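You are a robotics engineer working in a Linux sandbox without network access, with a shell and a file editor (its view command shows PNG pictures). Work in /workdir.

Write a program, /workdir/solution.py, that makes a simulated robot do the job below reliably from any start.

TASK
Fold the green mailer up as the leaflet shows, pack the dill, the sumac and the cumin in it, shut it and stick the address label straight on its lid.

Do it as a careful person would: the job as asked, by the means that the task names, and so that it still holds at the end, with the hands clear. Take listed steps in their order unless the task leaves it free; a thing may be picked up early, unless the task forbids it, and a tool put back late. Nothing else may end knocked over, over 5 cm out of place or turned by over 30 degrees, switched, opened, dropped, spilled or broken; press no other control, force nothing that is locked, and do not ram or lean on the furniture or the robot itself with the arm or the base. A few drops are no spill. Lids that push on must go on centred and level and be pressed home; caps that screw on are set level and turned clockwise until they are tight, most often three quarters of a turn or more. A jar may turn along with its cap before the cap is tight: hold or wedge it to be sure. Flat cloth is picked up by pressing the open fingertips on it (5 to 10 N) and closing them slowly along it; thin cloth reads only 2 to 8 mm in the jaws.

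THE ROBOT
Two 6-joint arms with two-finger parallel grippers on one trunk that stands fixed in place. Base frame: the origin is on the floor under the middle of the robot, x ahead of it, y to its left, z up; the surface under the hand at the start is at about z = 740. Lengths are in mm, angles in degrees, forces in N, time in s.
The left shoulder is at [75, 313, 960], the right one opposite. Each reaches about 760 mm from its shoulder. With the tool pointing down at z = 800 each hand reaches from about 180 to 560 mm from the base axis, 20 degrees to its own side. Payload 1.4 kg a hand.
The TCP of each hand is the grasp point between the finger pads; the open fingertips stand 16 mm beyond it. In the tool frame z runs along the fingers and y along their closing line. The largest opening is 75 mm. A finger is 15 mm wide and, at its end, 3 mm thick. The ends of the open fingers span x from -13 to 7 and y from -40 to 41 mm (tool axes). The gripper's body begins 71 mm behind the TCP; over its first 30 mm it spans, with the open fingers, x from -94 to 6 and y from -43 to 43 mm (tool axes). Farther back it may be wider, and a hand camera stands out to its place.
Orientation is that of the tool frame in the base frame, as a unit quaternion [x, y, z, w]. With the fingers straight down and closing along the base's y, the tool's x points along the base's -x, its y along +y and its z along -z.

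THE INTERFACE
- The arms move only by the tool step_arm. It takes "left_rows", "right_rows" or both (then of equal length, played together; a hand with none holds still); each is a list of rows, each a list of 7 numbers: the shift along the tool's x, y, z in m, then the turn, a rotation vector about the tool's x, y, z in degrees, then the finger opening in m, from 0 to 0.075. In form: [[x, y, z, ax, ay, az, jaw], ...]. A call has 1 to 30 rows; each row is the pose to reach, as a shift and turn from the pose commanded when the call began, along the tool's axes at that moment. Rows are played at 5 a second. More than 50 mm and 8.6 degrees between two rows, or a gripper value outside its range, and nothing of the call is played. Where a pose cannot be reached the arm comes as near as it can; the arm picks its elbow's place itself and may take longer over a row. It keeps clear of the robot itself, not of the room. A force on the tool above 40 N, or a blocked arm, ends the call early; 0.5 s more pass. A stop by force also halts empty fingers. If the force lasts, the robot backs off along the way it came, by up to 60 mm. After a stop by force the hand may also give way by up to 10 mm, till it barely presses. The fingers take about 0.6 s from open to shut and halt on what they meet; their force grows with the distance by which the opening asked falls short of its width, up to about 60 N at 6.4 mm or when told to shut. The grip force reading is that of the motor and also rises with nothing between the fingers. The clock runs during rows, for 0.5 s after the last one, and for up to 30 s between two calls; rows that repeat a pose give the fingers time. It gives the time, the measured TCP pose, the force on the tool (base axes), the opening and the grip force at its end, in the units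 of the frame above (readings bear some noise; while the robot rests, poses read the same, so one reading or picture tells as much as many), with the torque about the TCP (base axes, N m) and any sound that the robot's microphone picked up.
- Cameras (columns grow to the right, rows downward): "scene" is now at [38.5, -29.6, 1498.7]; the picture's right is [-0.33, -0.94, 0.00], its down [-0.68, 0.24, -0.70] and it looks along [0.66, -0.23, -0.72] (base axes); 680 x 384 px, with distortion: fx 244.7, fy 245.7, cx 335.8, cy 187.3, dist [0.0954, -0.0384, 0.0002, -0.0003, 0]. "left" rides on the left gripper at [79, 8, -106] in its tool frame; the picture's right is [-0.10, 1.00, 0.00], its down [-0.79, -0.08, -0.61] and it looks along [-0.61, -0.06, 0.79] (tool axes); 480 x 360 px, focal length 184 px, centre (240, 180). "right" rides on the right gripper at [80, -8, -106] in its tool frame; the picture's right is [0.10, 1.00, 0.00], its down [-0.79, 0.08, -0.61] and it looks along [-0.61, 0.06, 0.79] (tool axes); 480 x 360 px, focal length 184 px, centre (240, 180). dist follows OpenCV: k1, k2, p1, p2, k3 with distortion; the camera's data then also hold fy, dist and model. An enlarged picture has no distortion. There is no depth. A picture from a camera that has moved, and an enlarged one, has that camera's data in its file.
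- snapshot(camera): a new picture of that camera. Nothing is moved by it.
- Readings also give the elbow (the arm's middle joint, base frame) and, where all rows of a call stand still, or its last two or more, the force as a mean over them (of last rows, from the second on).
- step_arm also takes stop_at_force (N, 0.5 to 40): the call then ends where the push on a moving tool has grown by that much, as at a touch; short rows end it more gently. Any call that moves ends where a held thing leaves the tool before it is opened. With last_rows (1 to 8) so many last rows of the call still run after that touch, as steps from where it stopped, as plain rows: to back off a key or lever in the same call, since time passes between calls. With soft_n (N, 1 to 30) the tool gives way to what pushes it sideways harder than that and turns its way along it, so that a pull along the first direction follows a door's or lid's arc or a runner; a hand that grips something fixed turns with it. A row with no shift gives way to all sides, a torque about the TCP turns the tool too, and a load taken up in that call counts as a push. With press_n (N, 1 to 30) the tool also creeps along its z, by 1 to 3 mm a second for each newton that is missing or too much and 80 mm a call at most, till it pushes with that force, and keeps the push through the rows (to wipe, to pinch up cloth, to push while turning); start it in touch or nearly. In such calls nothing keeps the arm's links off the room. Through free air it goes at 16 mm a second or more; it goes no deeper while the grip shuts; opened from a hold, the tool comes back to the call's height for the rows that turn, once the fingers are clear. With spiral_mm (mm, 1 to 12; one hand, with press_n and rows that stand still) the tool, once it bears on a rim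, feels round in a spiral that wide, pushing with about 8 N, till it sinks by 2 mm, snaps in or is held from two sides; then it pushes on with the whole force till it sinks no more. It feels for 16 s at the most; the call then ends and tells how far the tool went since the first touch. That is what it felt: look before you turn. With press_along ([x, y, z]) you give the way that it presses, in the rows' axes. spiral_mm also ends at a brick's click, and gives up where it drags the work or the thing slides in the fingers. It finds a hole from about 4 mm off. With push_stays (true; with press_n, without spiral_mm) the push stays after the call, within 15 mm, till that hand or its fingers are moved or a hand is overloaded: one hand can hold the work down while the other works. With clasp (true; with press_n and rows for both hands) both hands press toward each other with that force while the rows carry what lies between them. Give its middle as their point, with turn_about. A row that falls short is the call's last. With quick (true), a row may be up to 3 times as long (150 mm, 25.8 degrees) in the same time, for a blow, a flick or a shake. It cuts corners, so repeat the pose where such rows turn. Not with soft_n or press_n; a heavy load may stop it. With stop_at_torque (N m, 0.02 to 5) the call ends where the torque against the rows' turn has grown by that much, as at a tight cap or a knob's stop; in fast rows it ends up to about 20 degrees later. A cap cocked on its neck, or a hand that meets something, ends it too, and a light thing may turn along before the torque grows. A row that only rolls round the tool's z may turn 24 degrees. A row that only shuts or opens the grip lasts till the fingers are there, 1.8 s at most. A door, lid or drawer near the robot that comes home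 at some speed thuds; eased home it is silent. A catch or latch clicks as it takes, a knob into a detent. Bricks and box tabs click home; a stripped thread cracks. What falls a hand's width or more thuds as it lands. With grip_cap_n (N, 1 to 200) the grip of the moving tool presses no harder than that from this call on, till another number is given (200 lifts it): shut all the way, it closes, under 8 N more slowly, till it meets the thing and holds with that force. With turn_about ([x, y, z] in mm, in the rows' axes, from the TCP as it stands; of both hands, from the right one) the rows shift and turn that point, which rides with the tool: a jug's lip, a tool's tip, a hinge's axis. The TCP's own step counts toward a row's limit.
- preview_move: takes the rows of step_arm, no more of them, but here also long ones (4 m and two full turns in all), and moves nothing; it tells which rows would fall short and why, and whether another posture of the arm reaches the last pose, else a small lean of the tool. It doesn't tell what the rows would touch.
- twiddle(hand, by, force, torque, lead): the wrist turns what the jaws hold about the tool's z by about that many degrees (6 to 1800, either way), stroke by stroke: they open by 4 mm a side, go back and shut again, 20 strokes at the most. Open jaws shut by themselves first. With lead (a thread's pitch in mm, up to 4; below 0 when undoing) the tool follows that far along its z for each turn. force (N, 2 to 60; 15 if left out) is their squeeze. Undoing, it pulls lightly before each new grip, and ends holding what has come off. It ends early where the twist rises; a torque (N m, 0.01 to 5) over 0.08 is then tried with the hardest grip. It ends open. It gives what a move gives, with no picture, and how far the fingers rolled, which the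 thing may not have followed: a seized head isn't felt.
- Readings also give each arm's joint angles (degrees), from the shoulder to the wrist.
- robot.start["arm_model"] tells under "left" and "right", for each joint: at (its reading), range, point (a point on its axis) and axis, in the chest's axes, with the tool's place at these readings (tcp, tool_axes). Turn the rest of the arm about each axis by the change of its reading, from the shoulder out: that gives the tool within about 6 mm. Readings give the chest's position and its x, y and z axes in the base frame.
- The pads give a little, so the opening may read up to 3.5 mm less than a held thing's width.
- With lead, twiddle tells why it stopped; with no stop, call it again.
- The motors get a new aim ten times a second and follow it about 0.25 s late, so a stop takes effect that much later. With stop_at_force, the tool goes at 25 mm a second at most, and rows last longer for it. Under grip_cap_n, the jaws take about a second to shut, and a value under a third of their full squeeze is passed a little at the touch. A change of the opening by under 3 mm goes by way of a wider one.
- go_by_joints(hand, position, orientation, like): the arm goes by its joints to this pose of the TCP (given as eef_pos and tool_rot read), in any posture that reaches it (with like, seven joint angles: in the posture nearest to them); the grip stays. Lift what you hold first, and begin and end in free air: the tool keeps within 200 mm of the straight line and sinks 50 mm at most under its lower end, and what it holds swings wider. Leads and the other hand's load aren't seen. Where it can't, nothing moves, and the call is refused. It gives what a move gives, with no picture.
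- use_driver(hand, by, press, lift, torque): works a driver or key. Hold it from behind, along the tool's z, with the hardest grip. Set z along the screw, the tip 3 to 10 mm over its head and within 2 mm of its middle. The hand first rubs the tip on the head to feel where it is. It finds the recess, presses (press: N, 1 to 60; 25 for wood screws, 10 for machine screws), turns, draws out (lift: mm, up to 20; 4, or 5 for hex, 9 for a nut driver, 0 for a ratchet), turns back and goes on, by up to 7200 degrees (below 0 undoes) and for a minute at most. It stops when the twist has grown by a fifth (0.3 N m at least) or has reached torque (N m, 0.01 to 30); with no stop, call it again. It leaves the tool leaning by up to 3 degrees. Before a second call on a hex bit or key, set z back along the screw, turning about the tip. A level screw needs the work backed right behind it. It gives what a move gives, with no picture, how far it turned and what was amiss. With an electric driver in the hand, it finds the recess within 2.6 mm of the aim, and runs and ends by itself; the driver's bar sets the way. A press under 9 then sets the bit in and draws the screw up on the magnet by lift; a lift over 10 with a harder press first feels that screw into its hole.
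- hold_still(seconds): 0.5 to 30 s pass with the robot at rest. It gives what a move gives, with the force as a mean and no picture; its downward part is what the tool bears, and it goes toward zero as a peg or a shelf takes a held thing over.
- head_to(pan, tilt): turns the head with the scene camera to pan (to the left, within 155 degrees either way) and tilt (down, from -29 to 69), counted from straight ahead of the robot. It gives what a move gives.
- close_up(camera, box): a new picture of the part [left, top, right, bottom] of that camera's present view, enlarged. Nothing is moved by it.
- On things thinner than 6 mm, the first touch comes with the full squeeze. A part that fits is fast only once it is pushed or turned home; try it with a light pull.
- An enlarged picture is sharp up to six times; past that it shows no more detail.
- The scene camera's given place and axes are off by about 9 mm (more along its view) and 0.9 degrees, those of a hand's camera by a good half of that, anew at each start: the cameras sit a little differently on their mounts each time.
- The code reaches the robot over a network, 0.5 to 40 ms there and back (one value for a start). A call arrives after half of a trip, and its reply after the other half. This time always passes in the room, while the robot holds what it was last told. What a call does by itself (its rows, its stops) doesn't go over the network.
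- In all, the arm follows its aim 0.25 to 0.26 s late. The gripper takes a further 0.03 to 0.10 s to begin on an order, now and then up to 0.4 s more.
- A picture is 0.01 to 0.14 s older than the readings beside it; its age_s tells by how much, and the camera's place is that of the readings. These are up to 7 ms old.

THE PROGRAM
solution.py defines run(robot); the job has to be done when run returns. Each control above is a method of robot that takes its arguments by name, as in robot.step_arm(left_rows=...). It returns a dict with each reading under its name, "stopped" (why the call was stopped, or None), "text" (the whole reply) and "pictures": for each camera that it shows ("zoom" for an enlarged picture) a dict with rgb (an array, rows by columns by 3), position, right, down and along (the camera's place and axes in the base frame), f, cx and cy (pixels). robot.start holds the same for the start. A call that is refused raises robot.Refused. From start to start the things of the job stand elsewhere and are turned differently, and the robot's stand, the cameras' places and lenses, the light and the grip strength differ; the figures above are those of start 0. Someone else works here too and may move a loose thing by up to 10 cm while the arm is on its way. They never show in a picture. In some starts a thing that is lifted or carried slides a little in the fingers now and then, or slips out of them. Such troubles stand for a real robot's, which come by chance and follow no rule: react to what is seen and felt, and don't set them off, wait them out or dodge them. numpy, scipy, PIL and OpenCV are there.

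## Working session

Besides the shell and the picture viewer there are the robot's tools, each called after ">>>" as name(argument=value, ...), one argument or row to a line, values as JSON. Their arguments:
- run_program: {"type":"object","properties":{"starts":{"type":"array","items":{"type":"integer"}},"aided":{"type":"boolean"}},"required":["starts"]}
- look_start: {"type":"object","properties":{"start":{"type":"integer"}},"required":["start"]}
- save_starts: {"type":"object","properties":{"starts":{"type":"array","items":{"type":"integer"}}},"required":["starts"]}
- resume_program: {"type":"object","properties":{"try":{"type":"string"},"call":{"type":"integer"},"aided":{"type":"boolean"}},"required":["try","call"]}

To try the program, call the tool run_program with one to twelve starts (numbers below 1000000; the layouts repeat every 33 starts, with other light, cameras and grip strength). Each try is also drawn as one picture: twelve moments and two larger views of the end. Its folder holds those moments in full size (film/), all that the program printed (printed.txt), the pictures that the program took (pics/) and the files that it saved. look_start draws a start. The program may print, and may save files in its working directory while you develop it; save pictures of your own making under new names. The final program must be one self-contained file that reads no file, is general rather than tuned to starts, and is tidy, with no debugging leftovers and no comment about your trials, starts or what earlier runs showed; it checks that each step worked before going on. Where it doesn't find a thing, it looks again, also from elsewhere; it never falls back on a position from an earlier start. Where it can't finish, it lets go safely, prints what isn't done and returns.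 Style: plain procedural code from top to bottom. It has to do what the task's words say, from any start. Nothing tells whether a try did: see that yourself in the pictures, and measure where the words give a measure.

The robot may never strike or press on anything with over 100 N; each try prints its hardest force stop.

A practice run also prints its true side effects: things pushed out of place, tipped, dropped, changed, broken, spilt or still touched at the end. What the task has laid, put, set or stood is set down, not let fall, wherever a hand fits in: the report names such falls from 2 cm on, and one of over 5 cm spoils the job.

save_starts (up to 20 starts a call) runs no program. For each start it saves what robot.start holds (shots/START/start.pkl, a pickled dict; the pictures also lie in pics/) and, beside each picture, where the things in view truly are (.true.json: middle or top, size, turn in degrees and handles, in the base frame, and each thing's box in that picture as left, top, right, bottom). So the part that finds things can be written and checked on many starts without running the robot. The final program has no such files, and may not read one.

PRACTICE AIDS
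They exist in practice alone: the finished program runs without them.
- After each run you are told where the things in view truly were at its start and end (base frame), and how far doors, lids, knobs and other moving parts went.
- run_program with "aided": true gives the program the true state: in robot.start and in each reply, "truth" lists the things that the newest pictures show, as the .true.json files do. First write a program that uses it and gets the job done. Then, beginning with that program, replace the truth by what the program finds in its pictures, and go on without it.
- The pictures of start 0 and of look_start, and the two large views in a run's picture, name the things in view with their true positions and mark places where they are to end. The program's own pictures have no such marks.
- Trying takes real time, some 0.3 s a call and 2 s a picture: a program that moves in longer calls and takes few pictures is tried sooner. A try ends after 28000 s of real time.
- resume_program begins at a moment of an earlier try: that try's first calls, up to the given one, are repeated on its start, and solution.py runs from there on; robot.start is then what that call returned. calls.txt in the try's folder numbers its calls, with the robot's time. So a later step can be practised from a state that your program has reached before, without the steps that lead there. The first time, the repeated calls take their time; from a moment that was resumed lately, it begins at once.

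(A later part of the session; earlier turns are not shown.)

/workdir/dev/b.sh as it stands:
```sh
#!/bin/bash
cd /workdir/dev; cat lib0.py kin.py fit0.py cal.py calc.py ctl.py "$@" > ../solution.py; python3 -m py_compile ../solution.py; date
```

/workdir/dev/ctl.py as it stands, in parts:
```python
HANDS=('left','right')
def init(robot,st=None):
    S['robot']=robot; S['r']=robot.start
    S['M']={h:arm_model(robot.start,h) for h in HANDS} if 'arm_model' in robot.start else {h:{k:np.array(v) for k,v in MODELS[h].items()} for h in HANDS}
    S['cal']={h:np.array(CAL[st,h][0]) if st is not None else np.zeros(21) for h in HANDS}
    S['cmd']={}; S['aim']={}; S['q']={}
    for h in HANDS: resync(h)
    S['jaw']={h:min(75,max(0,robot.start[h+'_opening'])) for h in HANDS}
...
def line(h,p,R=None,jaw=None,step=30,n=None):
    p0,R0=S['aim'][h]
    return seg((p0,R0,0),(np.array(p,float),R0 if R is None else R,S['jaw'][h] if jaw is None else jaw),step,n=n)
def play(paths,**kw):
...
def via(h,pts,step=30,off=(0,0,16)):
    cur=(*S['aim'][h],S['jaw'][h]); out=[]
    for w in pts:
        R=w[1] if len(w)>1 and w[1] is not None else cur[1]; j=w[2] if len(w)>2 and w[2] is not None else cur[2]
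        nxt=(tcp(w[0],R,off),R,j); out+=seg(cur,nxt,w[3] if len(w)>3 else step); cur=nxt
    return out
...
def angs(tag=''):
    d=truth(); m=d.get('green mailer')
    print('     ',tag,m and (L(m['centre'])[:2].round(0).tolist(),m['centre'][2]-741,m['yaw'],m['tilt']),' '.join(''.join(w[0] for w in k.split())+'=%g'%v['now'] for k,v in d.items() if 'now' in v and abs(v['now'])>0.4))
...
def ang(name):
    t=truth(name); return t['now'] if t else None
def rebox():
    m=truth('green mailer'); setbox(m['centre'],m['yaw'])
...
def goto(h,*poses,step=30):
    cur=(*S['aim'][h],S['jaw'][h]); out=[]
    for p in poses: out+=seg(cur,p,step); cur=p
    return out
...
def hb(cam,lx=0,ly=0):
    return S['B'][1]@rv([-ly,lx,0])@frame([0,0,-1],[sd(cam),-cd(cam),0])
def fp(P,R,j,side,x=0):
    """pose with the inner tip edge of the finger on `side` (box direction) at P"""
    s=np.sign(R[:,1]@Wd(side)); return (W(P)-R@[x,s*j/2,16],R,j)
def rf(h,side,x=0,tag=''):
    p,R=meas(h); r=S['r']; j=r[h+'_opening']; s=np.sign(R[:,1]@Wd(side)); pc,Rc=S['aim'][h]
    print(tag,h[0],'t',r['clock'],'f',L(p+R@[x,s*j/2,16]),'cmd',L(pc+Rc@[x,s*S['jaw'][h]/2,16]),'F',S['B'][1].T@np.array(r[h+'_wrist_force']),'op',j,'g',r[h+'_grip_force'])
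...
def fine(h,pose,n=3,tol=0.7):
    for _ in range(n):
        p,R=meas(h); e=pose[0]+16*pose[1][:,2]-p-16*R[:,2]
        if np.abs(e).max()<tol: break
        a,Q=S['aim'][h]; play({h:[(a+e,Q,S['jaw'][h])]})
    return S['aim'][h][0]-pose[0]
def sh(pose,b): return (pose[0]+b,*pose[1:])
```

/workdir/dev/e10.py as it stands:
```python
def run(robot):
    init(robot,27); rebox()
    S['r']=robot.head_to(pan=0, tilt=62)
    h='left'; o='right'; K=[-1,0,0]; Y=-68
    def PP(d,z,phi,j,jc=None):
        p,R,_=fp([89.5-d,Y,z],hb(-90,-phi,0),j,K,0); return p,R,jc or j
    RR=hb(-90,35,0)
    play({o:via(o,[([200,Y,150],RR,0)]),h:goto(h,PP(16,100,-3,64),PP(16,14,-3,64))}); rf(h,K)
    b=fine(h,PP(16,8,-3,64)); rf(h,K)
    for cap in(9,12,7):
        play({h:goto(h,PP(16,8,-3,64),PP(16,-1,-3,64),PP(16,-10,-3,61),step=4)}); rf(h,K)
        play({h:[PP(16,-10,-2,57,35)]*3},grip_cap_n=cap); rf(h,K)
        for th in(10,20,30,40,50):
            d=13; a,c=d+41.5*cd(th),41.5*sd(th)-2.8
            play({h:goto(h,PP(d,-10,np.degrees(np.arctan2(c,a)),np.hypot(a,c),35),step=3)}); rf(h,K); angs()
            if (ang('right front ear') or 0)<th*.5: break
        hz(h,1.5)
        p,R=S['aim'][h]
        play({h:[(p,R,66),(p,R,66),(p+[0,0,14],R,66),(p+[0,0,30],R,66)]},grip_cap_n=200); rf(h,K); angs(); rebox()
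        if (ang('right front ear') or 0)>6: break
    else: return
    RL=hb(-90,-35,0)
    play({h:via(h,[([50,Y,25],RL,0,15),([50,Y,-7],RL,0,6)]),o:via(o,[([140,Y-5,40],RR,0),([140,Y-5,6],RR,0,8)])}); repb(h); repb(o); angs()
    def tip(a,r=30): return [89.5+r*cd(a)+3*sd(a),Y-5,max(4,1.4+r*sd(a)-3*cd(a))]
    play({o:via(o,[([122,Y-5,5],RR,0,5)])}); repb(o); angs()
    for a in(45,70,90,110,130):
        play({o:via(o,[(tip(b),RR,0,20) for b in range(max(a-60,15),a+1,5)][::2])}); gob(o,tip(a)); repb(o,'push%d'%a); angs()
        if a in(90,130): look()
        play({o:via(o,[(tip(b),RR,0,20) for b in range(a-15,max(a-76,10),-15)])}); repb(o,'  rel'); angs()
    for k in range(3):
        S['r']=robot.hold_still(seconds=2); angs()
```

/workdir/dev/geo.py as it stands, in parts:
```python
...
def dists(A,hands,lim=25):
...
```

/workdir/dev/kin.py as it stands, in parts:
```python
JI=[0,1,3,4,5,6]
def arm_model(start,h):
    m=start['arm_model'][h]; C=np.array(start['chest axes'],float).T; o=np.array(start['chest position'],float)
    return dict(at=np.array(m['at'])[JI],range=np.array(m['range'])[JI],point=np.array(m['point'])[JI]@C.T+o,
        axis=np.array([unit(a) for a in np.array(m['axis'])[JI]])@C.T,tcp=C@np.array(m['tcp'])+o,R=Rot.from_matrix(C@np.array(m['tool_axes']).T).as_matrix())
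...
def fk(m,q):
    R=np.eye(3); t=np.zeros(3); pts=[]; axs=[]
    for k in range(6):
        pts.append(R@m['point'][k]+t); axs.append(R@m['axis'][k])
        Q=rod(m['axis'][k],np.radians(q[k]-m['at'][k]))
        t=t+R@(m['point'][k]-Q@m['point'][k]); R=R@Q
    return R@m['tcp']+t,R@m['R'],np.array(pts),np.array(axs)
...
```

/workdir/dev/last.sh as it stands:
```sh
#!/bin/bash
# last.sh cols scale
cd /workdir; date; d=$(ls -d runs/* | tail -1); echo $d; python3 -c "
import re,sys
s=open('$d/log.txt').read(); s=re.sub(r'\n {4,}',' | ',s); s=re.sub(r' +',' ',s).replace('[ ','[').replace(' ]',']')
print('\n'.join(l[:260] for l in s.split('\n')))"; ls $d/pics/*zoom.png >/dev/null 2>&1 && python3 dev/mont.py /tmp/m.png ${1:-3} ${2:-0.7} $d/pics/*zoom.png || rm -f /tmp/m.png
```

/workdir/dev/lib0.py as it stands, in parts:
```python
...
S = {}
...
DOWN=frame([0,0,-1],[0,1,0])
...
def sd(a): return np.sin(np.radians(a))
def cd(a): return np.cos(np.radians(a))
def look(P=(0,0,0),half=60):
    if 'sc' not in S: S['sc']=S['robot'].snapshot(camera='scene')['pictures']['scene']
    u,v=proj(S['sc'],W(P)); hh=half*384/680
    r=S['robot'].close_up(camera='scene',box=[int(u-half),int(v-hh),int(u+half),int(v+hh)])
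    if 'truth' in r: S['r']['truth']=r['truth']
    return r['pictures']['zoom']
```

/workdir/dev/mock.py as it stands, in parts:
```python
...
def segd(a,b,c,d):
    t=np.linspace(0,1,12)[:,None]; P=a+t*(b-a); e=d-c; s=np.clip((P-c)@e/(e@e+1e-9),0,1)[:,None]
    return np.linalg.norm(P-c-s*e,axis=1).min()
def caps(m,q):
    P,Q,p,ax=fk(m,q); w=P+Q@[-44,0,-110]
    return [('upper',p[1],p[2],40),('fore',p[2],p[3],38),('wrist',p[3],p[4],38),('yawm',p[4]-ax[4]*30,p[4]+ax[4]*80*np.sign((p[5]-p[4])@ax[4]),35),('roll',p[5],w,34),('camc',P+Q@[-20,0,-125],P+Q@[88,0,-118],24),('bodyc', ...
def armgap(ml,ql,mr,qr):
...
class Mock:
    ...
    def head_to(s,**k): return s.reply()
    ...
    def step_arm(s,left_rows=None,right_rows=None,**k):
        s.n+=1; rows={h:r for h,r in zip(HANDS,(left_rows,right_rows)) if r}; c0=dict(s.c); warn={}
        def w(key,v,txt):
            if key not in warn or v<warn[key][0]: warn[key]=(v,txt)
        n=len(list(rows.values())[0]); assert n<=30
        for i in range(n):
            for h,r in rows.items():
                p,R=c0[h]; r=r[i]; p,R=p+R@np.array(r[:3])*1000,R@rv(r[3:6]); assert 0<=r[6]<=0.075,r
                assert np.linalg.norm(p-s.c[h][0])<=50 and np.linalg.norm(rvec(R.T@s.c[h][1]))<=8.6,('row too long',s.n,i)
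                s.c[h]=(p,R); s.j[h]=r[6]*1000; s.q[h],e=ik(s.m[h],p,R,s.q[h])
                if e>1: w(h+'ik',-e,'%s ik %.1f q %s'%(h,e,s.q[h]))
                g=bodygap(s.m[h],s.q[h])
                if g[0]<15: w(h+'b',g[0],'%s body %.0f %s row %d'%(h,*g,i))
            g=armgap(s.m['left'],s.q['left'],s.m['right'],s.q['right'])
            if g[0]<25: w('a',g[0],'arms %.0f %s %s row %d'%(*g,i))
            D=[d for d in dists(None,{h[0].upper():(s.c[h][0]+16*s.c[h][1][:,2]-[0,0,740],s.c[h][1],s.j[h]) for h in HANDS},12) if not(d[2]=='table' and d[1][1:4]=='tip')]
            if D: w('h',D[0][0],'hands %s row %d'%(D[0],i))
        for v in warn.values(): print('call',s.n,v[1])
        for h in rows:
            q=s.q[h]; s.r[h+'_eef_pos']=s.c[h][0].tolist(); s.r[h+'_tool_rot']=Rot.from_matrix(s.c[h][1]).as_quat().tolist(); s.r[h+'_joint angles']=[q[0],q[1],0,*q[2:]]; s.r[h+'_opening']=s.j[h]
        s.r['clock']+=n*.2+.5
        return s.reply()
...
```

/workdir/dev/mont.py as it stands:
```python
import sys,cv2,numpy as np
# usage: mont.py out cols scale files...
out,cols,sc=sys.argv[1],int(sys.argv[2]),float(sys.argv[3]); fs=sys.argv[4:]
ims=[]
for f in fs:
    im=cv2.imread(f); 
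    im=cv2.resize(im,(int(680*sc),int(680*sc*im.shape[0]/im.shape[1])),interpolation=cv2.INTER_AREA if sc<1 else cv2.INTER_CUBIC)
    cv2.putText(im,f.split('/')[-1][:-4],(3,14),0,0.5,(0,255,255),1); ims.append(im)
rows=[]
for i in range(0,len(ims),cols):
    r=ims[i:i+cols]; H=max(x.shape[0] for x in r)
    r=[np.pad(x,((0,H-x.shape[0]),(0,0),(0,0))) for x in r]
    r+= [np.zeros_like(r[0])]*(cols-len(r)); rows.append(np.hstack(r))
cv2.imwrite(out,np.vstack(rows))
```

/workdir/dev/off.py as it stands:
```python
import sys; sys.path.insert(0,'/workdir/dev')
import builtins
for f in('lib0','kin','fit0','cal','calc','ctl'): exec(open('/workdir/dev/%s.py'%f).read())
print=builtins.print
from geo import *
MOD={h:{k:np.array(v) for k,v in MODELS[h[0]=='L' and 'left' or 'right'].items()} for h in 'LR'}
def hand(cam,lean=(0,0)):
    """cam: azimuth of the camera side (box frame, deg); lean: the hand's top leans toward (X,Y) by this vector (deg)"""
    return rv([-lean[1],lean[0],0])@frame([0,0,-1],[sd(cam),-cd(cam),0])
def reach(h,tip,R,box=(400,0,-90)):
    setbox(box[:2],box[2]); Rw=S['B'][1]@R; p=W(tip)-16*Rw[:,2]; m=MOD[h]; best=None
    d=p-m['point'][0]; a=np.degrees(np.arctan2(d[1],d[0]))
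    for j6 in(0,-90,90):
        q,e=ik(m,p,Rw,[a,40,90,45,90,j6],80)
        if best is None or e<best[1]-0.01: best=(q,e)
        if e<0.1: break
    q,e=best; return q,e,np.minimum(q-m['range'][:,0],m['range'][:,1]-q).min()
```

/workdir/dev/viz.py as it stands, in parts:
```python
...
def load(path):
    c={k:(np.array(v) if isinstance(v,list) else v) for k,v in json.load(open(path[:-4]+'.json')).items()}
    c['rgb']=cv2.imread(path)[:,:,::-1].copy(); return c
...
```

View /workdir/runs/022_start27/film.png

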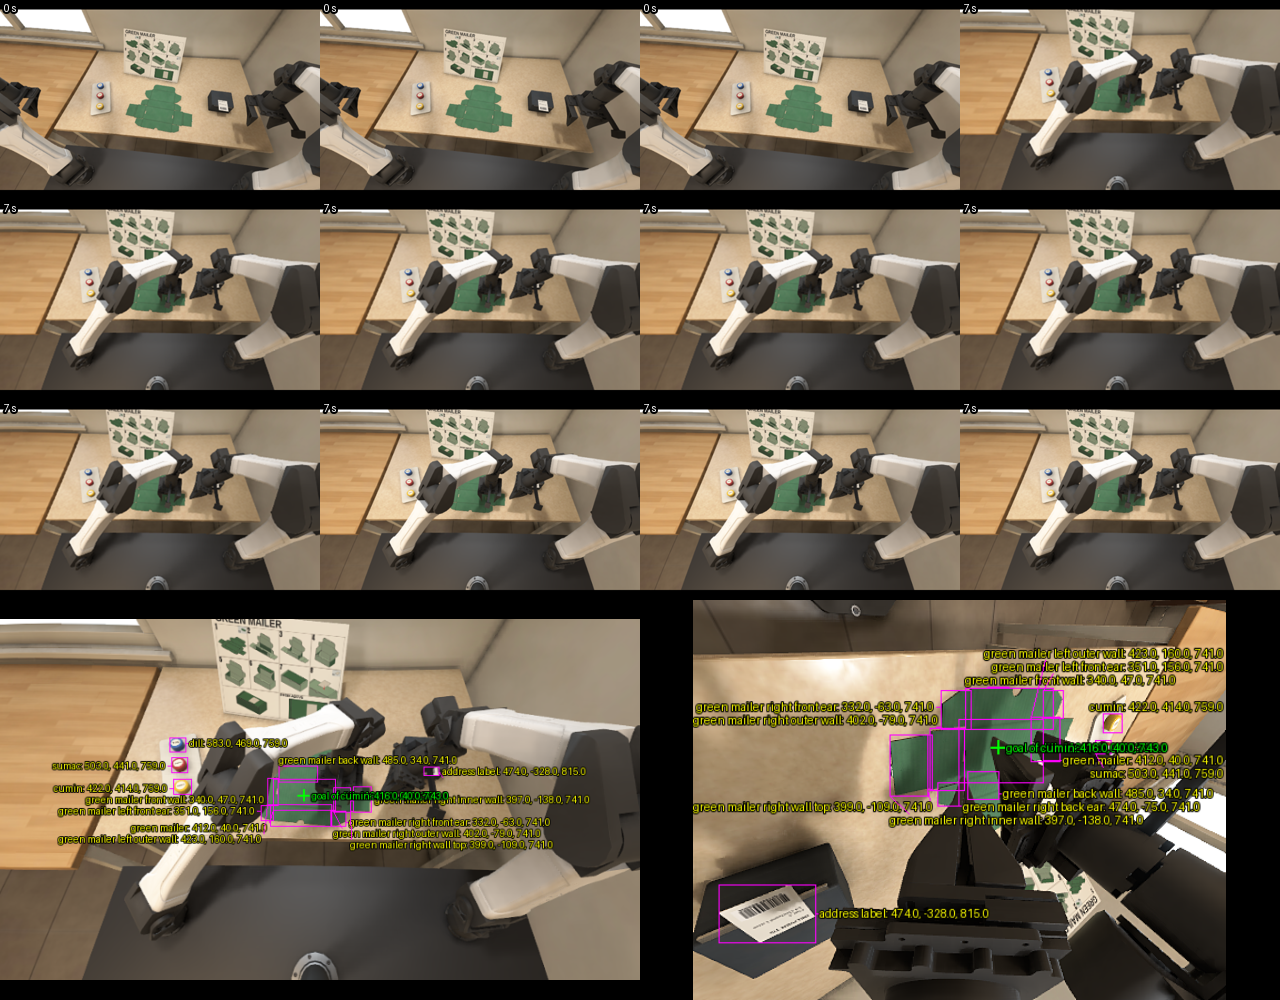

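```bash
cd /workdir/dev; cat > t1.py <<'EOF'
exec(open('/workdir/dev/mock.py').read().split("if __name__")[0])
def track(d):
    f=open('/workdir/runs/%s/track.pkl'%d,'rb'); o=[]
    while 1:
        try:o.append(pickle.load(f))
        except EOFError: return o
st=pickle.load(open('/workdir/shots/27/start.pkl','rb')); m={h:arm_model(st,h) for h in HANDS}
cur={}
for qs,r in track('021_start27'):
    for h in qs: cur[h]=qs[h][-1]
    H={}
    for h in HANDS:
        P,Q,_,_=fk(m[h],cur[h]); H[h[0].upper()]=(P+16*Q[:,2]-[0,0,740],Q,r[h+'_opening'])
    G=sorted((round(segd(a[1],a[2],b[1],b[2])-a[3]-b[3]),a[0],b[0]) for a in caps(m['left'],cur['left']) for b in caps(m['right'],cur['right']))
    print(r['clock'],G[:2],[d for d in dists(None,H,150) if d[2]!='table'][:1], *[(h[0],np.array(r[h+'_joint angles'])[JI]-cur[h]) for h in qs])
EOF
python3 t1.py | cut -c1-200
```

```text
6.1 [(9, 'bodyc', 'bodyc'), (35, 'bodyc', 'roll')] [(-0.9, 'Lbody', 'Rbody')] ('l', array([-0.1,  0. , -0.2,  2.2, -0.2,  0.4])) ('r', array([-0.1, -0.3, -0.3,  0.4,  0.2,  0.4]))
6.8 [(2, 'bodyc', 'bodyc'), (29, 'bodyc', 'roll')] [(-6.7, 'Lbody', 'Rbody')] ('l', array([ 0.1,  0.4,  0.1,  0.1, -0.1,  0.5]))
7.6 [(7, 'bodyc', 'bodyc'), (34, 'bodyc', 'roll')] [(-2.8, 'Lbody', 'Rbody')] ('l', array([ 0.1,  0.7, -0.2,  0.4, -0. ,  0.6]))
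8.3 [(7, 'bodyc', 'bodyc'), (34, 'bodyc', 'roll')] [(-2.5, 'Lbody', 'Rbody')] ('l', array([ 0. ,  0.6,  0. ,  0. , -0. ,  0.5]))
10.6 [(10, 'bodyc', 'bodyc'), (33, 'bodyc', 'roll')] [(3.8, 'Lfinp', 'Rbody')] ('r', array([-0. , -1.5, -0.8,  3.3,  0. ,  0.6]))
11.7 [(11, 'bodyc', 'bodyc'), (34, 'bodyc', 'roll')] [(3.7, 'Lfinp', 'Rbody')] ('r', array([ 0.1, -1.5, -0.5,  2.7,  0.7,  0.7]))
12.9 [(23, 'bodyc', 'bodyc'), (46, 'bodyc', 'roll')] [(5.7, 'Lfinp', 'Rbody')] ('r', array([ 0.4, -1.5, -0.2,  1.9,  1.4,  1. ]))
14.2 [(8, 'bodyc', 'bodyc'), (33, 'bodyc', 'roll')] [(1.2, 'Lbody', 'Rbody')] ('l', array([ 0.3,  0.3,  0.4,  0.9, -0.2,  1.3]))
15.2 [(6, 'bodyc', 'bodyc'), (33, 'bodyc', 'roll')] [(-0.8, 'Lbody', 'Rbody')] ('r', array([ 0. , -0.4, -0.4,  1.2,  0.8,  0.9]))
18.0 [(62, 'bodyc', 'bodyc'), (77, 'bodyc', 'roll')] [(31.0, 'Ltipp', 'Rtipp')] ('r', array([-0.2,  0.1, -0.6,  0.1,  0.6, -0.8]))
19.6 [(62, 'bodyc', 'bodyc'), (78, 'bodyc', 'roll')] [(39.7, 'Ltipp', 'Rfinp')] ('r', array([-0.3, -0.7, -0.9,  3.2, -1.5,  0.7]))
21.0 [(43, 'bodyc', 'bodyc'), (58, 'bodyc', 'roll')] [(19.6, 'Ltipp', 'Rfinp')] ('l', array([ 0.3,  0.5,  0.2, -1.4,  0.3,  0.5]))
21.9 [(56, 'bodyc', 'bodyc'), (71, 'bodyc', 'roll')] [(33.0, 'Ltipp', 'Rtipp')] ('l', array([-0. ,  0.2, -0. ,  0.4, -0.3, -0.3]))
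23.7 [(29, 'bodyc', 'bodyc'), (42, 'bodyc', 'yawm')] [(-3.3, 'Ltipp', 'Rfinp')] ('l', array([ 0.1,  0.6, -0.1, -1. ,  0.8,  0.4]))
25.1 [(56, 'bodyc', 'bodyc'), (71, 'bodyc', 'roll')] [(33.0, 'Ltipp', 'Rtipp')] ('l', array([-0. ,  0.3, -0.3,  0.8, -0.4, -0.4]))
27.3 [(21, 'bodyc', 'bodyc'), (32, 'bodyc', 'yawm')] [(-14.8, 'Lfinp', 'Rbody')] ('l', array([ 0.1,  0.5,  0.3, -1.3,  0.5,  0.3]))
28.9 [(56, 'bodyc', 'bodyc'), (71, 'bodyc', 'roll')] [(33.0, 'Ltipp', 'Rtipp')] ('l', array([-0.1,  0. , -0.2,  0.9, -0.6, -0.5]))
29.6 [(43, 'bodyc', 'bodyc'), (58, 'bodyc', 'roll')] [(19.6, 'Ltipp', 'Rfinp')] ('l', array([ 0.1,  0.4,  0.2, -1.3,  0.2,  0.5]))
32.4 [(74, 'bodyc', 'bodyc'), (89, 'bodyc', 'roll')] [(48.3, 'Ltipp', 'Rfinp')] ('r', array([-0.3, -1. , -0.3,  1.2, -1.5,  0.4]))
34.8 [(45, 'bodyc', 'bodyc'), (54, 'bodyc', 'yawm')] [(4.0, 'Lfinp', 'Rbody')] ('l', array([ 0.2,  0.3,  0. , -0.9,  0.6,  0.5]))
36.5 [(81, 'bodyc', 'bodyc'), (96, 'bodyc', 'roll')] [(55.4, 'Ltipp', 'Rfinp')] ('l', array([-0.1,  0.1, -0.3,  1.1, -0.5, -0.7]))
39.1 [(33, 'bodyc', 'bodyc'), (43, 'bodyc', 'yawm')] [(-7.8, 'Lfinp', 'Rbody')] ('l', array([ 0.1, -0. ,  0.1, -0.8,  0.5,  0.3]))
40.7 [(74, 'bodyc', 'bodyc'), (89, 'bodyc', 'roll')] [(48.1, 'Ltipp', 'Rfinp')] ('l', array([-0.3,  0. , -0.3,  1. , -0.7, -0.7]))
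43.5 [(21, 'bodyc', 'bodyc'), (33, 'bodyc', 'yawm')] [(-18.9, 'Lfinp', 'Rbody')] ('l', array([ 0.1, -0. ,  0.3, -0.2,  0.2,  0.4]))
44.9 [(60, 'bodyc', 'bodyc'), (74, 'bodyc', 'yawm')] [(26.2, 'Ltipp', 'Rfinp')] ('l', array([-0.3,  0. , -0.1,  1.3, -0.6, -0.7]))
```

```bash
cd /workdir/dev; sed -i "s/('wrist',p\[3\],p\[4\],38)/('wrist',p[3],p[4],70)/; s/if g\[0\]<25: w('a'/if g[0]<15: w('a'/" mock.py; sed -i 's/\[200,Y,150\]/[290,Y,150]/; s/(\[140,Y-5,40\],RR,0),/([200,Y-5,40],RR,0),([140,Y-5,40],RR,0),/' e10.py
python3 - <<'EOF'
s=open('ctl.py').read()
s=s.replace("a,Q=S['aim'][h]; play({h:[(a+e,Q,S['jaw'][h])]})\n    return","a,Q=S['aim'][h]; play({h:line(h,a+e)})\n    return")
open('ctl.py','w').write(s)
EOF
sed "s/if (ang('right front ear') or 0)>6: break/break/" e10.py > /tmp/e.py; ./b.sh /tmp/e.py; python3 mock.py 27; ./b.sh e10.py
```

```text
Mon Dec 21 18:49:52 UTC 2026
call 7 hands (9.1, 'Lfinp', 'table') row 10
call 8 hands (9.1, 'Lfinp', 'table') row 0
call 9 hands (9.1, 'Lfinp', 'table') row 0
call 10 hands (9.1, 'Lfinp', 'table') row 0
call 11 hands (9.1, 'Lfinp', 'table') row 0
call 12 hands (9.1, 'Lfinp', 'table') row 0
call 13 hands (9.1, 'Lfinp', 'table') row 0
call 14 hands (9.1, 'Lfinp', 'table') row 0
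call 15 hands (9.1, 'Lfinp', 'table') row 0
call 16 hands (9.1, 'Lfinp', 'table') row 0
call 17 hands (9.1, 'Lfinp', 'table') row 0
call 18 hands (9.1, 'Lfinp', 'table') row 0
call 19 hands (9.1, 'Lfinp', 'table') row 0
call 20 hands (9.1, 'Lfinp', 'table') row 0
call 21 hands (9.1, 'Lfinp', 'table') row 0
call 22 hands (9.1, 'Lfinp', 'table') row 0
call 23 hands (9.1, 'Lfinp', 'table') row 0
calls 23 clock 41
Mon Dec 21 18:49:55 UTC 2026
```

>>> run_program(
  starts=[27],
  aided=true,
)

```text
start 27: the program ran to its end; ended at 51 s after 36 calls; force stops 0; side effects: parcel front is still touched; picture: runs/023_start27/film.png
truly, at the start (base frame, mm): green mailer middle [412.0, 40.0, 741.0], turned -95.0 degrees; dill middle [583.0, 469.0, 759.0], turned 109.0 degrees; green mailer inside top [416.0, 40.0, 743.0], turned -95.0 degrees; sumac middle [503.0, 441.0, 759.0], turned 109.0 degrees; cumin middle [422.0, 414.0, 759.0], turned 109.0 degrees; address label middle [474.0, -328.0, 815.0], turned -94.0 degrees; label feeder middle [521.0, -331.0, 777.0], turned -94.0 degrees; green mailer right inner wall middle [397.0, -138.0, 741.0], turned to 0.0 degrees (shut 90.0, open 0.0); green mailer right wall top middle [399.0, -109.0, 741.0], turned to -0.0 degrees (shut 90.0, open 0.0); white parcel board middle [503.0, 441.0, 744.0], turned 109.0 degrees; green mailer right outer wall middle [402.0, -79.0, 741.0], turned to -0.0 degrees (shut 90.0, open 0.0); green mailer right front ear middle [332.0, -63.0, 741.0], turned to -0.0 degrees (shut 90.0, open 0.0); green mailer right back ear middle [474.0, -75.0, 741.0], turned to 0.0 degrees (shut 90.0, open 0.0)
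truly, at the end (base frame, mm): green mailer middle [424.0, 34.0, 742.0], turned -107.0 degrees; dill middle [583.0, 469.0, 759.0], turned 109.0 degrees; green mailer inside top [428.0, 33.0, 743.0], turned -107.0 degrees; sumac middle [503.0, 441.0, 759.0], turned 109.0 degrees; cumin middle [422.0, 414.0, 759.0], turned 109.0 degrees; green mailer right front ear middle [324.0, -50.0, 746.0], turned to 14.5 degrees (shut 90.0, open 0.0); green mailer front wall middle [355.0, 55.0, 741.0], turned to 0.0 degrees (shut 90.0, open 0.0); green mailer right wall top middle [381.0, -109.0, 742.0], turned to -0.0 degrees (shut 90.0, open 0.0); green mailer right outer wall middle [389.0, -81.0, 742.0], turned to 0.0 degrees (shut 90.0, open 0.0); green mailer right inner wall middle [372.0, -137.0, 742.0], turned to -0.0 degrees (shut 90.0, open 0.0); green mailer right back ear middle [461.0, -92.0, 742.0], turned to 0.1 degrees (shut 90.0, open 0.0); green mailer back wall middle [494.0, 13.0, 742.0], turned to -0.0 degrees (shut 90.0, open 0.0); green mailer left front ear middle [388.0, 160.0, 742.0], turned to 0.0 degrees (shut 90.0, open 0.0); green mailer left outer wall middle [459.0, 149.0, 742.0], turned to 0.4 degrees (shut 90.0, open 0.0); green mailer right lid wing middle [533.0, -104.0, 742.0], turned to 0.1 degrees (shut 90.0, open 0.0); green mailer left back ear middle [524.0, 119.0, 742.0], turned to 0.4 degrees (shut 90.0, open 0.0)
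truly, parts that move: green mailer right inner wall turns from 90 (shut) to 0 (open) degrees: 0 at the start, 0 to 0 on the way, -0 at the end; green mailer right wall top turns from 90 (shut) to 0 (open) degrees: -0 at the start, -0 to -0 on the way, -0 at the end; green mailer right outer wall turns from 90 (shut) to 0 (open) degrees: -0 at the start, -0 to 0.1 on the way, 0 at the end; green mailer right front ear turns from 90 (shut) to 0 (open) degrees: -0 at the start, -0 to 34.6 on the way, 14.5 at the end; green mailer right back ear turns from 90 (shut) to 0 (open) degrees: 0 at the start, 0 to 0.1 on the way, 0.1 at the end; green mailer front wall turns from 90 (shut) to 0 (open) degrees: 0 at the start, 0 to 0.1 on the way, 0 at the end; green mailer back wall turns from 90 (shut) to 0 (open) degrees: -0 at the start, -0.1 to -0 on the way, -0 at the end; green mailer left front ear turns from 90 (shut) to 0 (open) degrees: -0 at the start, -0 to -0 on the way, 0 at the end
```

```bash
cd /workdir; sed -i "s/d\[1\]\[1:4\]=='tip'/d[1][1:4] in('tip','fin')/" dev/mock.py; dev/last.sh 2 0.8
```

```text
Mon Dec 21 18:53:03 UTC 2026
runs/023_start27
 l t 7.2 f [71.3 -71.6 16.6] cmd [73.5 -68. 14.] F [-0.3 -0.9 1.1] op 64.0 g 0.0
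 l t 9.4 f [74.9 -66.8 6.6] cmd [74.3 -65.9 10.9] F [-0.2 0.4 -1.3] op 64.0 g 0.1
 l t 11.4 f [74.3 -71.3 -0.1] cmd [73.5 -68. -10.] F [2.2 3.9 16.1] op 60.9 g 0.1
 l t 12.6 f [74.5 -70. -0.4] cmd [84.5 -68. -10.4] F [4.8 4. 16.7] op 57.0 g 9.6
 l t 13.5 f [74.6 -70.5 -0.1] cmd [86. -68. -9.2] F [1.3 3.6 18.7] op 56.8 g 7.8 | ([0.0, 0.0], 1.0, -95.0, 0) rfe=9.5
 l t 15.3 f [75.9 -71.6 0.3] cmd [85.4 -68. -8.] F [-0.6 1.8 19.2] op 55.9 g 9.6 | ([0.0, 0.0], 1.0, -95.0, 0) rfe=21.2
 l t 16.4 f [76.5 -72. 0.4] cmd [84.5 -68. -7.1] F [-3.5 4.2 21.1] op 53.6 g 0.4 | ([1.0, 0.0], 0.0, -95.0, 0) rfe=24.4
 l t 17.7 f [83.9 -71.1 1.5] cmd [83.5 -68. -6.3] F [-8. -1.5 16.1] op 34.9 g 0.0 | ([6.0, -0.0], 0.0, -94.0, 0) rfe=9
 l t 19.3 f [72.8 -67.6 14.1] cmd [69.8 -68. 16.4] F [0.4 0.5 -2.5] op 66.2 g 0.0 | ([5.0, 0.0], 1.0, -95.0, 0) rfe=9
 l t 22.6 tip [54.6 -69.3 1.6] cmd [50. -68. -7.] rot [-1.1 -1.9 -0.] F [-5. -1.5 11.7] op 0.1
 r t 22.6 tip [139.7 -75. 8.2] cmd [140. -73. 6.] rot [-0.3 0.3 0.5] F [1. 0.1 3.1] op 0.1 | ([7.0, -0.0], 1.0, -95.0, 0) rfe=9
 r t 23.9 tip [135.2 -75.2 1.4] cmd [122. -73. 5.] rot [-0.2 -3. 0.3] F [16.7 -0.2 14.2] op 0.1 | ([7.0, -0.0], 1.0, -95.0, 0) rfe=2.5
push45 r t 26.1 tip [133. -76.2 8.1] cmd [112.8 -73. 20.5] rot [-0.6 -5.9 -0.6] F [7.6 4.3 -1.3] op 0.1 | ([6.0, 1.0], 1.0, -95.0, 0) rfe=10.2
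 rel r t 27.0 tip [134.1 -76.5 1.6] cmd [119.3 -73. 6.3] rot [-0.5 -3.8 -0.4] F [13. -0.2 14.7] op 0.1 | ([6.0, 1.0], 0.0, -95.0, 0) rfe=3.4
push70 r t 29.6 tip [126.6 -79. 15.1] cmd [102.6 -73. 28.6] rot [-1.2 -6.7 -0.4] F [10.7 4.1 1.1] op 0.1 | ([4.0, 2.0], 1.0, -97.0, 0) rfe=20.5
 rel r t 30.7 tip [129.2 -78.8 5.8] cmd [118. -73. 11.4] rot [-1.4 -3.6 -0.5] F [3.5 -0.7 3.4] op 0.1 | ([4.0, 2.0], 1.0, -98.0, 0) rfe=8.8
push90 r t 33.5 tip [117. -83.4 17.7] cmd [92.5 -73. 31.4] rot [-2.2 -6.8 -0.5] F [9.5 3.9 2.2] op 0.1 | ([1.0, 6.0], 1.0, -101.0, 0) rfe=24.6
 rel r t 35.2 tip [122.9 -76.4 6.] cmd [119.3 -73. 6.3] rot [-1. -1.1 -0.5] F [-0.7 -0.5 2.1] op 0.1 | ([1.0, 6.0], 0.0, -101.0, 0) rfe=11.8
push110 r t 37.9 tip [105.1 -83.4 18.3] cmd [82.1 -73. 30.6] rot [-2.7 -6.3 -0.7] F [9.2 2.6 3.2] op 0.1 | ([-1.0, 12.0], 1.0, -107.0, 0) rfe=29.4
 rel r t 39.5 tip [117.6 -73.2 16.7] cmd [115.8 -73. 16.1] rot [-0.4 -0.8 -0.7] F [-0.1 -0.8 2.4] op 0.1 | ([-1.0, 12.0], 1.0, -107.0, 0) rfe=14.5
push130 r t 42.2 tip [73.6 -76.8 25.6] cmd [72.5 -73. 26.3] rot [-1.3 -0.2 -0.2] F [-0.5 3.3 -2.5] op 0.1 | ([-1.0, 12.0], 1.0, -107.0, 0) rfe=14.5
 rel r t 43.8 tip [110.1 -72.3 23.7] cmd [109.2 -73. 24.3] rot [-0.3 -0.5 -0.8] F [-0.6 1.1 0.1] op 0.1 | ([-0.0, 12.0], 1.0, -107.0, 0) rfe=14.5 | ([-0.0, 12.0], 1.0, -107.0, 0) rfe=14.5 | ([-0.0, 12.0], 1.0, -107.0, 0) rfe=14.5 | ([-0.0, 12.0], 1.0, -107.0, 
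```

```bash
cd /workdir/dev; cat > e11.py <<'EOF'
def run(robot):
    init(robot,27); rebox()
    S['r']=robot.head_to(pan=0, tilt=62)
    h='right'; o='left'; K=[0,1,0]; X=60
    def PP(d,z,phi,j,jc=None):
        p,R,_=fp([X,-46.5+d,z],hb(0,0,phi),j,K,0); return p,R,jc or j
    play({o:via(o,[([-200,-50,150],DOWN,0)]),h:goto(h,PP(16,100,-3,74),PP(16,14,-3,74))})
    for cap,phis,quick in((12,(5,13,21,29),False),(12,(12,29,29),True),(15,(12,29,29),True),(9,(12,29,29),True)):
        print('CAP',cap,quick)
        play({h:goto(h,PP(16,14,-3,74),step=10)}); b=fine(h,PP(16,8,-3,74),n=2)*[1,1,0]; rf(h,K)
        play({h:goto(h,*[sh(p,b) for p in(PP(16,-1,-3,74),PP(16,-12,-4,71))],step=4)}); rf(h,K)
        play({h:[sh(PP(16,-12,-3,67,45),b)]*2},grip_cap_n=cap); rf(h,K)
        play({h:[sh(PP(15,-13,f,66-f*f/300,45),b) for f in phis]},quick=quick); rf(h,K); angs()
        p,R=S['aim'][h]
        play({h:[(p,R,72),(p,R,72),(p+[0,0,14],R,72),(p+[0,0,30],R,72)]},grip_cap_n=200); rf(h,K); angs(); rebox()
        if (ang('front wall') or 0)>6: break
    look()
EOF
./b.sh e11.py; sed -i 's/assert np.linalg.norm(p-s.c\[h\]\[0\])<=50 and np.linalg.norm(rvec(R.T@s.c\[h\]\[1\]))<=8.6/qk=3 if k.get("quick") else 1; assert np.linalg.norm(p-s.c[h][0])<=50*qk and np.linalg.norm(rvec(R.T@s.c[h][1]))<=8.6*qk/' mock.py; python3 mock.py 27
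```

```text
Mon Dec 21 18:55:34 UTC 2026
calls 25 clock 32
```

>>> run_program(
  starts=[27],
  aided=true,
)

```text
start 27: the program ran to its end; ended at 40 s after 32 calls; force stops 2, the hardest at 40 N; side effects: none; picture: runs/024_start27/film.png
truly, at the start (base frame, mm): green mailer middle [412.0, 40.0, 741.0], turned -95.0 degrees; dill middle [583.0, 469.0, 759.0], turned 109.0 degrees; green mailer inside top [416.0, 40.0, 743.0], turned -95.0 degrees; sumac middle [503.0, 441.0, 759.0], turned 109.0 degrees; cumin middle [422.0, 414.0, 759.0], turned 109.0 degrees; address label middle [474.0, -328.0, 815.0], turned -94.0 degrees; label feeder middle [521.0, -331.0, 777.0], turned -94.0 degrees; green mailer right inner wall middle [397.0, -138.0, 741.0], turned to 0.0 degrees (shut 90.0, open 0.0); green mailer right wall top middle [399.0, -109.0, 741.0], turned to -0.0 degrees (shut 90.0, open 0.0); white parcel board middle [503.0, 441.0, 744.0], turned 109.0 degrees; green mailer right outer wall middle [402.0, -79.0, 741.0], turned to -0.0 degrees (shut 90.0, open 0.0); green mailer right front ear middle [332.0, -63.0, 741.0], turned to -0.0 degrees (shut 90.0, open 0.0); green mailer right back ear middle [474.0, -75.0, 741.0], turned to 0.0 degrees (shut 90.0, open 0.0)
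truly, at the end (base frame, mm): green mailer middle [430.0, 29.0, 742.0], turned -105.0 degrees; dill middle [583.0, 469.0, 759.0], turned 109.0 degrees; green mailer inside top [433.0, 28.0, 743.0], turned -105.0 degrees; sumac middle [503.0, 441.0, 759.0], turned 109.0 degrees; cumin middle [422.0, 414.0, 759.0], turned 109.0 degrees; address label middle [474.0, -328.0, 815.0], turned -94.0 degrees; green mailer right front ear middle [332.0, -59.0, 745.0], turned to 0.0 degrees (shut 90.0, open 0.0); green mailer front wall middle [360.0, 48.0, 745.0], turned to 6.9 degrees (shut 90.0, open 0.0); green mailer right outer wall middle [398.0, -87.0, 742.0], turned to 0.4 degrees (shut 90.0, open 0.0); green mailer right wall top middle [390.0, -116.0, 742.0], turned to -0.1 degrees (shut 90.0, open 0.0); green mailer right inner wall middle [383.0, -144.0, 742.0], turned to -0.0 degrees (shut 90.0, open 0.0); green mailer right back ear middle [470.0, -96.0, 742.0], turned to 0.7 degrees (shut 90.0, open 0.0); green mailer back wall middle [500.0, 10.0, 742.0], turned to 0.1 degrees (shut 90.0, open 0.0); green mailer left front ear middle [390.0, 153.0, 745.0], turned to -0.0 degrees (shut 90.0, open 0.0); green mailer left inner wall middle [476.0, 201.0, 742.0], turned to -0.0 degrees (shut 90.0, open 0.0); green mailer left outer wall middle [461.0, 145.0, 742.0], turned to 0.6 degrees (shut 90.0, open 0.0)
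truly, parts that move: green mailer right inner wall turns from 90 (shut) to 0 (open) degrees: 0 at the start, 0 to 0 on the way, -0 at the end; green mailer right wall top turns from 90 (shut) to 0 (open) degrees: -0 at the start, -0.1 to -0 on the way, -0.1 at the end; green mailer right outer wall turns from 90 (shut) to 0 (open) degrees: -0 at the start, -0 to 1 on the way, 0.4 at the end; green mailer right front ear turns from 90 (shut) to 0 (open) degrees: -0 at the start, -0 to -0 on the way, 0 at the end; green mailer right back ear turns from 90 (shut) to 0 (open) degrees: 0 at the start, 0 to 0.7 on the way, 0.7 at the end; green mailer front wall turns from 90 (shut) to 0 (open) degrees: 0 at the start, 0 to 6.9 on the way, 6.9 at the end; green mailer back wall turns from 90 (shut) to 0 (open) degrees: -0 at the start, -0 to 0.2 on the way, 0.1 at the end; green mailer left inner wall turns from 90 (shut) to 0 (open) degrees: -0 at the start, -0 to -0 on the way, -0 at the end
```

```bash
cd /workdir; dev/last.sh 2 0.8
```

```text
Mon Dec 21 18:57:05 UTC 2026
runs/024_start27
CAP 12 False
 r t 7.3 f [60.9 -29.2 7.4] cmd [61.3 -28.1 4.9] F [2. -1.8 1.3] op 75.1 g 0.2
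 r t 8.8 f [62.4 -33.4 -0.] cmd [61.3 -28.1 -12.] F [-2.6 1.3 24.5] op 70.9 g 0.1
 r t 9.8 f [62.8 -35.3 0.] cmd [61.3 -39.1 -12.6] F [-1.5 -6.5 23.3] op 63.5 g 15.9
 r t 11.7 f [61.2 -39.2 2.1] cmd [61.3 -37.1 -8.6] F [-5.8 5.6 14.6] op 45.7 g 0.1 | ([1.0, 0.0], 0.0, -97.0, 0) fw=1.7
 r t 13.2 f [59.7 -27.1 10.7] cmd [61.3 -25.3 14.9] F [-0.5 1.1 -2.1] op 71.5 g 0.1 | ([1.0, 1.0], 1.0, -97.0, 0) fw=1.7
CAP 12 True
 r t 16.3 f [62.8 -32.9 4.6] cmd [61.6 -29.6 7.2] F [-4.4 3.2 -1.8] op 71.5 g 0.0
 r t 18.1 f [64.5 -33.9 -0.2] cmd [61.6 -29.6 -12.] F [-1.7 1.8 25.1] op 71.7 g 0.1
 r t 19.0 f [64.2 -35.9 0.] cmd [61.6 -40.6 -12.6] F [-2.6 -6.3 22.7] op 63.7 g 11.0
TEXT stopped in row 3 (right hand): the force on the tool passed its limit at 40 N (the readings are from after the stop); the commanded pose is now the measured one
 r t 20.0 f [63.9 -33.7 2.4] cmd [63.8 -42.8 2.6] F [-4.1 0.4 6.8] op 63.2 g 0.1 | ([2.0, 3.0], 0.0, -99.0, 0) fw=3.3 row=0.5
 r t 22.6 f [63.5 -27.8 26.1] cmd [63.9 -29.3 32.3] F [-0.4 0.9 -2.7] op 72.0 g 0.0 | ([1.0, 5.0], 0.0, -99.0, 0) fw=3.3
CAP 15 True
 r t 25.2 f [58.9 -30.7 8.1] cmd [58.2 -30.1 9.7] F [-0.5 0.4 1.] op 72.0 g 0.1
 r t 27.5 f [62.3 -34.2 -0.8] cmd [58.2 -30.1 -12.] F [-3.1 1.7 27.4] op 70.2 g 0.0
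 r t 28.5 f [63.3 -37.7 -0.7] cmd [58.2 -41.1 -12.6] F [-2.4 -2.7 26.1] op 62.4 g 11.4
TEXT stopped in row 3 (right hand): the force on the tool passed its limit at 40 N (the readings are from after the stop); the commanded pose is now the measured one
 r t 29.5 f [61.8 -32.7 2.3] cmd [61.5 -42.2 3.6] F [-3.8 0.2 8.1] op 64.1 g 0.0 | ([2.0, 6.0], 0.0, -102.0, 0) fw=1.8 row=1 rbe=0.5
 r t 30.9 f [60.7 -26.5 24.4] cmd [62. -28.8 31.8] F [-1.6 0.9 -1.8] op 72.5 g 0.0 | ([3.0, 9.0], 1.0, -101.0, 0) fw=1.8 row=0.7 rbe=0.5
CAP 9 True
 r t 33.6 f [62.9 -33.1 5.2] cmd [61. -33. 10.5] F [-4.9 3.5 -0.3] op 72.5 g 0.1
 r t 35.3 f [66.8 -35.5 -0.8] cmd [61. -33. -12.] F [-1.4 1. 31.2] op 72.4 g 0.1
 r t 36.4 f [68.5 -41.5 -1.4] cmd [61. -44. -12.6] F [-3.2 -3.2 30.] op 61.5 g 5.0
 r t 38.3 f [63.8 -43.6 1.1] cmd [61. -42. -8.6] F [1.3 -0.5 15.5] op 44.1 g 0.0 | ([4.0, 3.0], 0.0, -105.0, 0) fw=6.9 rbe=0.7 low=0.7
 r t 39.9 f [63.2 -31.4 9.] cmd [61. -30.2 14.9] F [-2.8 1.3 -1.6] op 72.2 g 0.1 | ([3.0, 5.0], 1.0, -105.0, 0) fw=6.9 rbe=0.7 low=0.6
```

```bash
cd /workdir/dev; cat > e11.py <<'EOF'
def run(robot):
    init(robot,27); rebox()
    S['r']=robot.head_to(pan=0, tilt=62)
    h='right'; o='left'; K=[0,1,0]; X=50
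    def PP(d,z,phi,j):
        return fp([X,-46.5+d,z],hb(0,0,phi),j,K,0)
    play({o:via(o,[([-200,-50,150],DOWN,0)]),h:goto(h,PP(16,100,-3,75),PP(16,14,-3,75))})
    for z,phis in((-6,(-4,3,11,19,27)),(-9,(-4,3,11,19,27)),(-4,(-4,3,11,19,27)),(-6,(-4,0,5,10,16))):
        print('Z',z,phis)
        play({h:goto(h,PP(20,14,-3,75),PP(20,8,-3,75),step=8)}); b=fine(h,PP(20,8,-3,75),n=1)*[1,1,0]
        play({h:goto(h,*[sh(p,b) for p in(PP(20,-1,-3,75),PP(20,z,-4,75))],step=4)}); rf(h,K)
        rows=[]
        for k,f in enumerate(phis):
            d=17.5-3.2*k; th=(f+3)*(52+d)/52
            rows.append(sh(PP(d,z,f,np.hypot(d+52*cd(th),52*sd(th))-1),b))
        play({h:rows}); rf(h,K); angs()
        p,R=S['aim'][h]
        play({h:[(p,R,70),(p,R,70),(p+[0,0,14],R,70),(p+[0,0,30],R,70)]}); angs(); rebox()
        if (ang('front wall') or 0)>10: break
    K=[-1,0,0]
    def PP(d,z,phi,j):
        return fp([147-d,25,z],hb(-90,-phi,0),j,K,0)
    play({h:goto(h,(S['aim'][h][0]+[0,0,40],S['aim'][h][1],75),PP(17,60,-3,75))})
    for z,phis in((-6,(-4,4,12,20,28,36)),(-6,(-4,4,12,20,28,36,44))):
        print('Z',z,phis)
        play({h:goto(h,PP(17,14,-3,75),PP(17,8,-3,75),step=12)}); b=fine(h,PP(17,8,-3,75),n=1)*[1,1,0]
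        play({h:goto(h,*[sh(p,b) for p in(PP(17,-1,-3,75),PP(17,z,-4,75))],step=4)}); rf(h,K)
        rows=[sh(PP(15.5-2.4*k,z,f,70-3.1*k),b) for k,f in enumerate(phis)]
        play({h:rows}); rf(h,K); angs()
        p,R=S['aim'][h]
        play({h:[(p,R,70),(p,R,70),(p+[0,0,14],R,70),(p+[0,0,30],R,70)]}); angs(); rebox()
    look()
EOF
./b.sh e11.py;  python3 mock.py 27
```

```text
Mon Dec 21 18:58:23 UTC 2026Traceback (most recent call last):
  File "/workdir/dev/mock.py", line 53, in <module>
    m=Mock(int(sys.argv[1])); runpy.run_path('/workdir/solution.py')['run'](m); print('calls',m.n,'clock',round(m.r['clock']))
                              ~~~~~~~~~~~~~~~~~~~~~~~~~~~~~~~~~~~~~~~~~~~~~^^^
  File "/workdir/solution.py", line 372, in run
    play({h:rows}); rf(h,K); angs()
    ~~~~^^^^^^^^^^
  File "/workdir/solution.py", line 266, in play
    r=S['r']=S['robot'].step_arm(**a,**kw)
             ~~~~~~~~~~~~~~~~~~~^^^^^^^^^^
  File "/workdir/dev/mock.py", line 37, in step_arm
    qk=3 if k.get("quick") else 1; assert np.linalg.norm(p-s.c[h][0])<=50*qk and np.linalg.norm(rvec(R.T@s.c[h][1]))<=8.6*qk,('row too long',s.n,i)
                                          ^^^^^^^^^^^^^^^^^^^^^^^^^^^^^^^^^^^^^^^^^^^^^^^^^^^^^^^^^^^^^^^^^^^^^^^^^^^^^^^^^^
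AssertionError: ('row too long', 25, 6)
```

>>> run_program(
  starts=[27],
  aided=true,
)

```text
start 27: the program crashed; ended at 43 s after 27 calls; force stops 0; side effects: none; picture: runs/025_start27/film.png
truly, at the start (base frame, mm): green mailer middle [412.0, 40.0, 741.0], turned -95.0 degrees; dill middle [583.0, 469.0, 759.0], turned 109.0 degrees; green mailer inside top [416.0, 40.0, 743.0], turned -95.0 degrees; sumac middle [503.0, 441.0, 759.0], turned 109.0 degrees; cumin middle [422.0, 414.0, 759.0], turned 109.0 degrees; address label middle [474.0, -328.0, 815.0], turned -94.0 degrees; label feeder middle [521.0, -331.0, 777.0], turned -94.0 degrees; green mailer right inner wall middle [397.0, -138.0, 741.0], turned to 0.0 degrees (shut 90.0, open 0.0); green mailer right wall top middle [399.0, -109.0, 741.0], turned to -0.0 degrees (shut 90.0, open 0.0); white parcel board middle [503.0, 441.0, 744.0], turned 109.0 degrees; green mailer right outer wall middle [402.0, -79.0, 741.0], turned to -0.0 degrees (shut 90.0, open 0.0); green mailer right front ear middle [332.0, -63.0, 741.0], turned to -0.0 degrees (shut 90.0, open 0.0); green mailer right back ear middle [474.0, -75.0, 741.0], turned to 0.0 degrees (shut 90.0, open 0.0)
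truly, at the end (base frame, mm): green mailer middle [452.0, 38.0, 742.0], turned -100.0 degrees; dill middle [583.0, 469.0, 759.0], turned 109.0 degrees; green mailer inside top [456.0, 38.0, 743.0], turned -100.0 degrees; sumac middle [503.0, 441.0, 759.0], turned 109.0 degrees; cumin middle [422.0, 414.0, 759.0], turned 109.0 degrees; green mailer right inner wall middle [421.0, -138.0, 742.0], turned to -0.0 degrees (shut 90.0, open 0.0); green mailer right wall top middle [426.0, -109.0, 742.0], turned to -0.0 degrees (shut 90.0, open 0.0); green mailer right outer wall middle [431.0, -80.0, 742.0], turned to 0.0 degrees (shut 90.0, open 0.0); green mailer right back ear middle [503.0, -82.0, 742.0], turned to 0.0 degrees (shut 90.0, open 0.0); green mailer right front ear middle [363.0, -58.0, 742.0], turned to 0.0 degrees (shut 90.0, open 0.0); green mailer right lid wing middle [577.0, -86.0, 742.0], turned to 0.1 degrees (shut 90.0, open 0.0); green mailer back wall middle [524.0, 26.0, 742.0], turned to 0.0 degrees (shut 90.0, open 0.0); green mailer left front ear middle [401.0, 159.0, 742.0], turned to 0.5 degrees (shut 90.0, open 0.0); green mailer front wall middle [380.0, 51.0, 742.0], turned to 1.0 degrees (shut 90.0, open 0.0); green mailer left inner wall middle [483.0, 214.0, 742.0], turned to -0.1 degrees (shut 90.0, open 0.0); green mailer left wall top middle [478.0, 186.0, 742.0], turned to -0.1 degrees (shut 90.0, open 0.0)
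truly, parts that move: green mailer right inner wall turns from 90 (shut) to 0 (open) degrees: 0 at the start, 0 to 0 on the way, -0 at the end; green mailer right wall top turns from 90 (shut) to 0 (open) degrees: -0 at the start, -0 to -0 on the way, -0 at the end; green mailer right outer wall turns from 90 (shut) to 0 (open) degrees: -0 at the start, -0 to 0.7 on the way, 0 at the end; green mailer right front ear turns from 90 (shut) to 0 (open) degrees: -0 at the start, -0 to -0 on the way, 0 at the end; green mailer right back ear turns from 90 (shut) to 0 (open) degrees: 0 at the start, 0 to 0 on the way, 0 at the end; green mailer front wall turns from 90 (shut) to 0 (open) degrees: 0 at the start, 0 to 1.3 on the way, 1 at the end; green mailer back wall turns from 90 (shut) to 0 (open) degrees: -0 at the start, -0 to 0.1 on the way, 0 at the end; green mailer left front ear turns from 90 (shut) to 0 (open) degrees: -0 at the start, -0 to 0.5 on the way, 0.5 at the end
Traceback (most recent call last):
  File "solution.py", line 372, in run
    play({h:rows}); rf(h,K); angs()
    ~~~~^^^^^^^^^^
  File "solution.py", line 266, in play
    r=S['r']=S['robot'].step_arm(**a,**kw)
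             ~~~~~~~~~~~~~~~~~~~^^^^^^^^^^
Refused: row 6 steps farther than a row can; nothing moved
```

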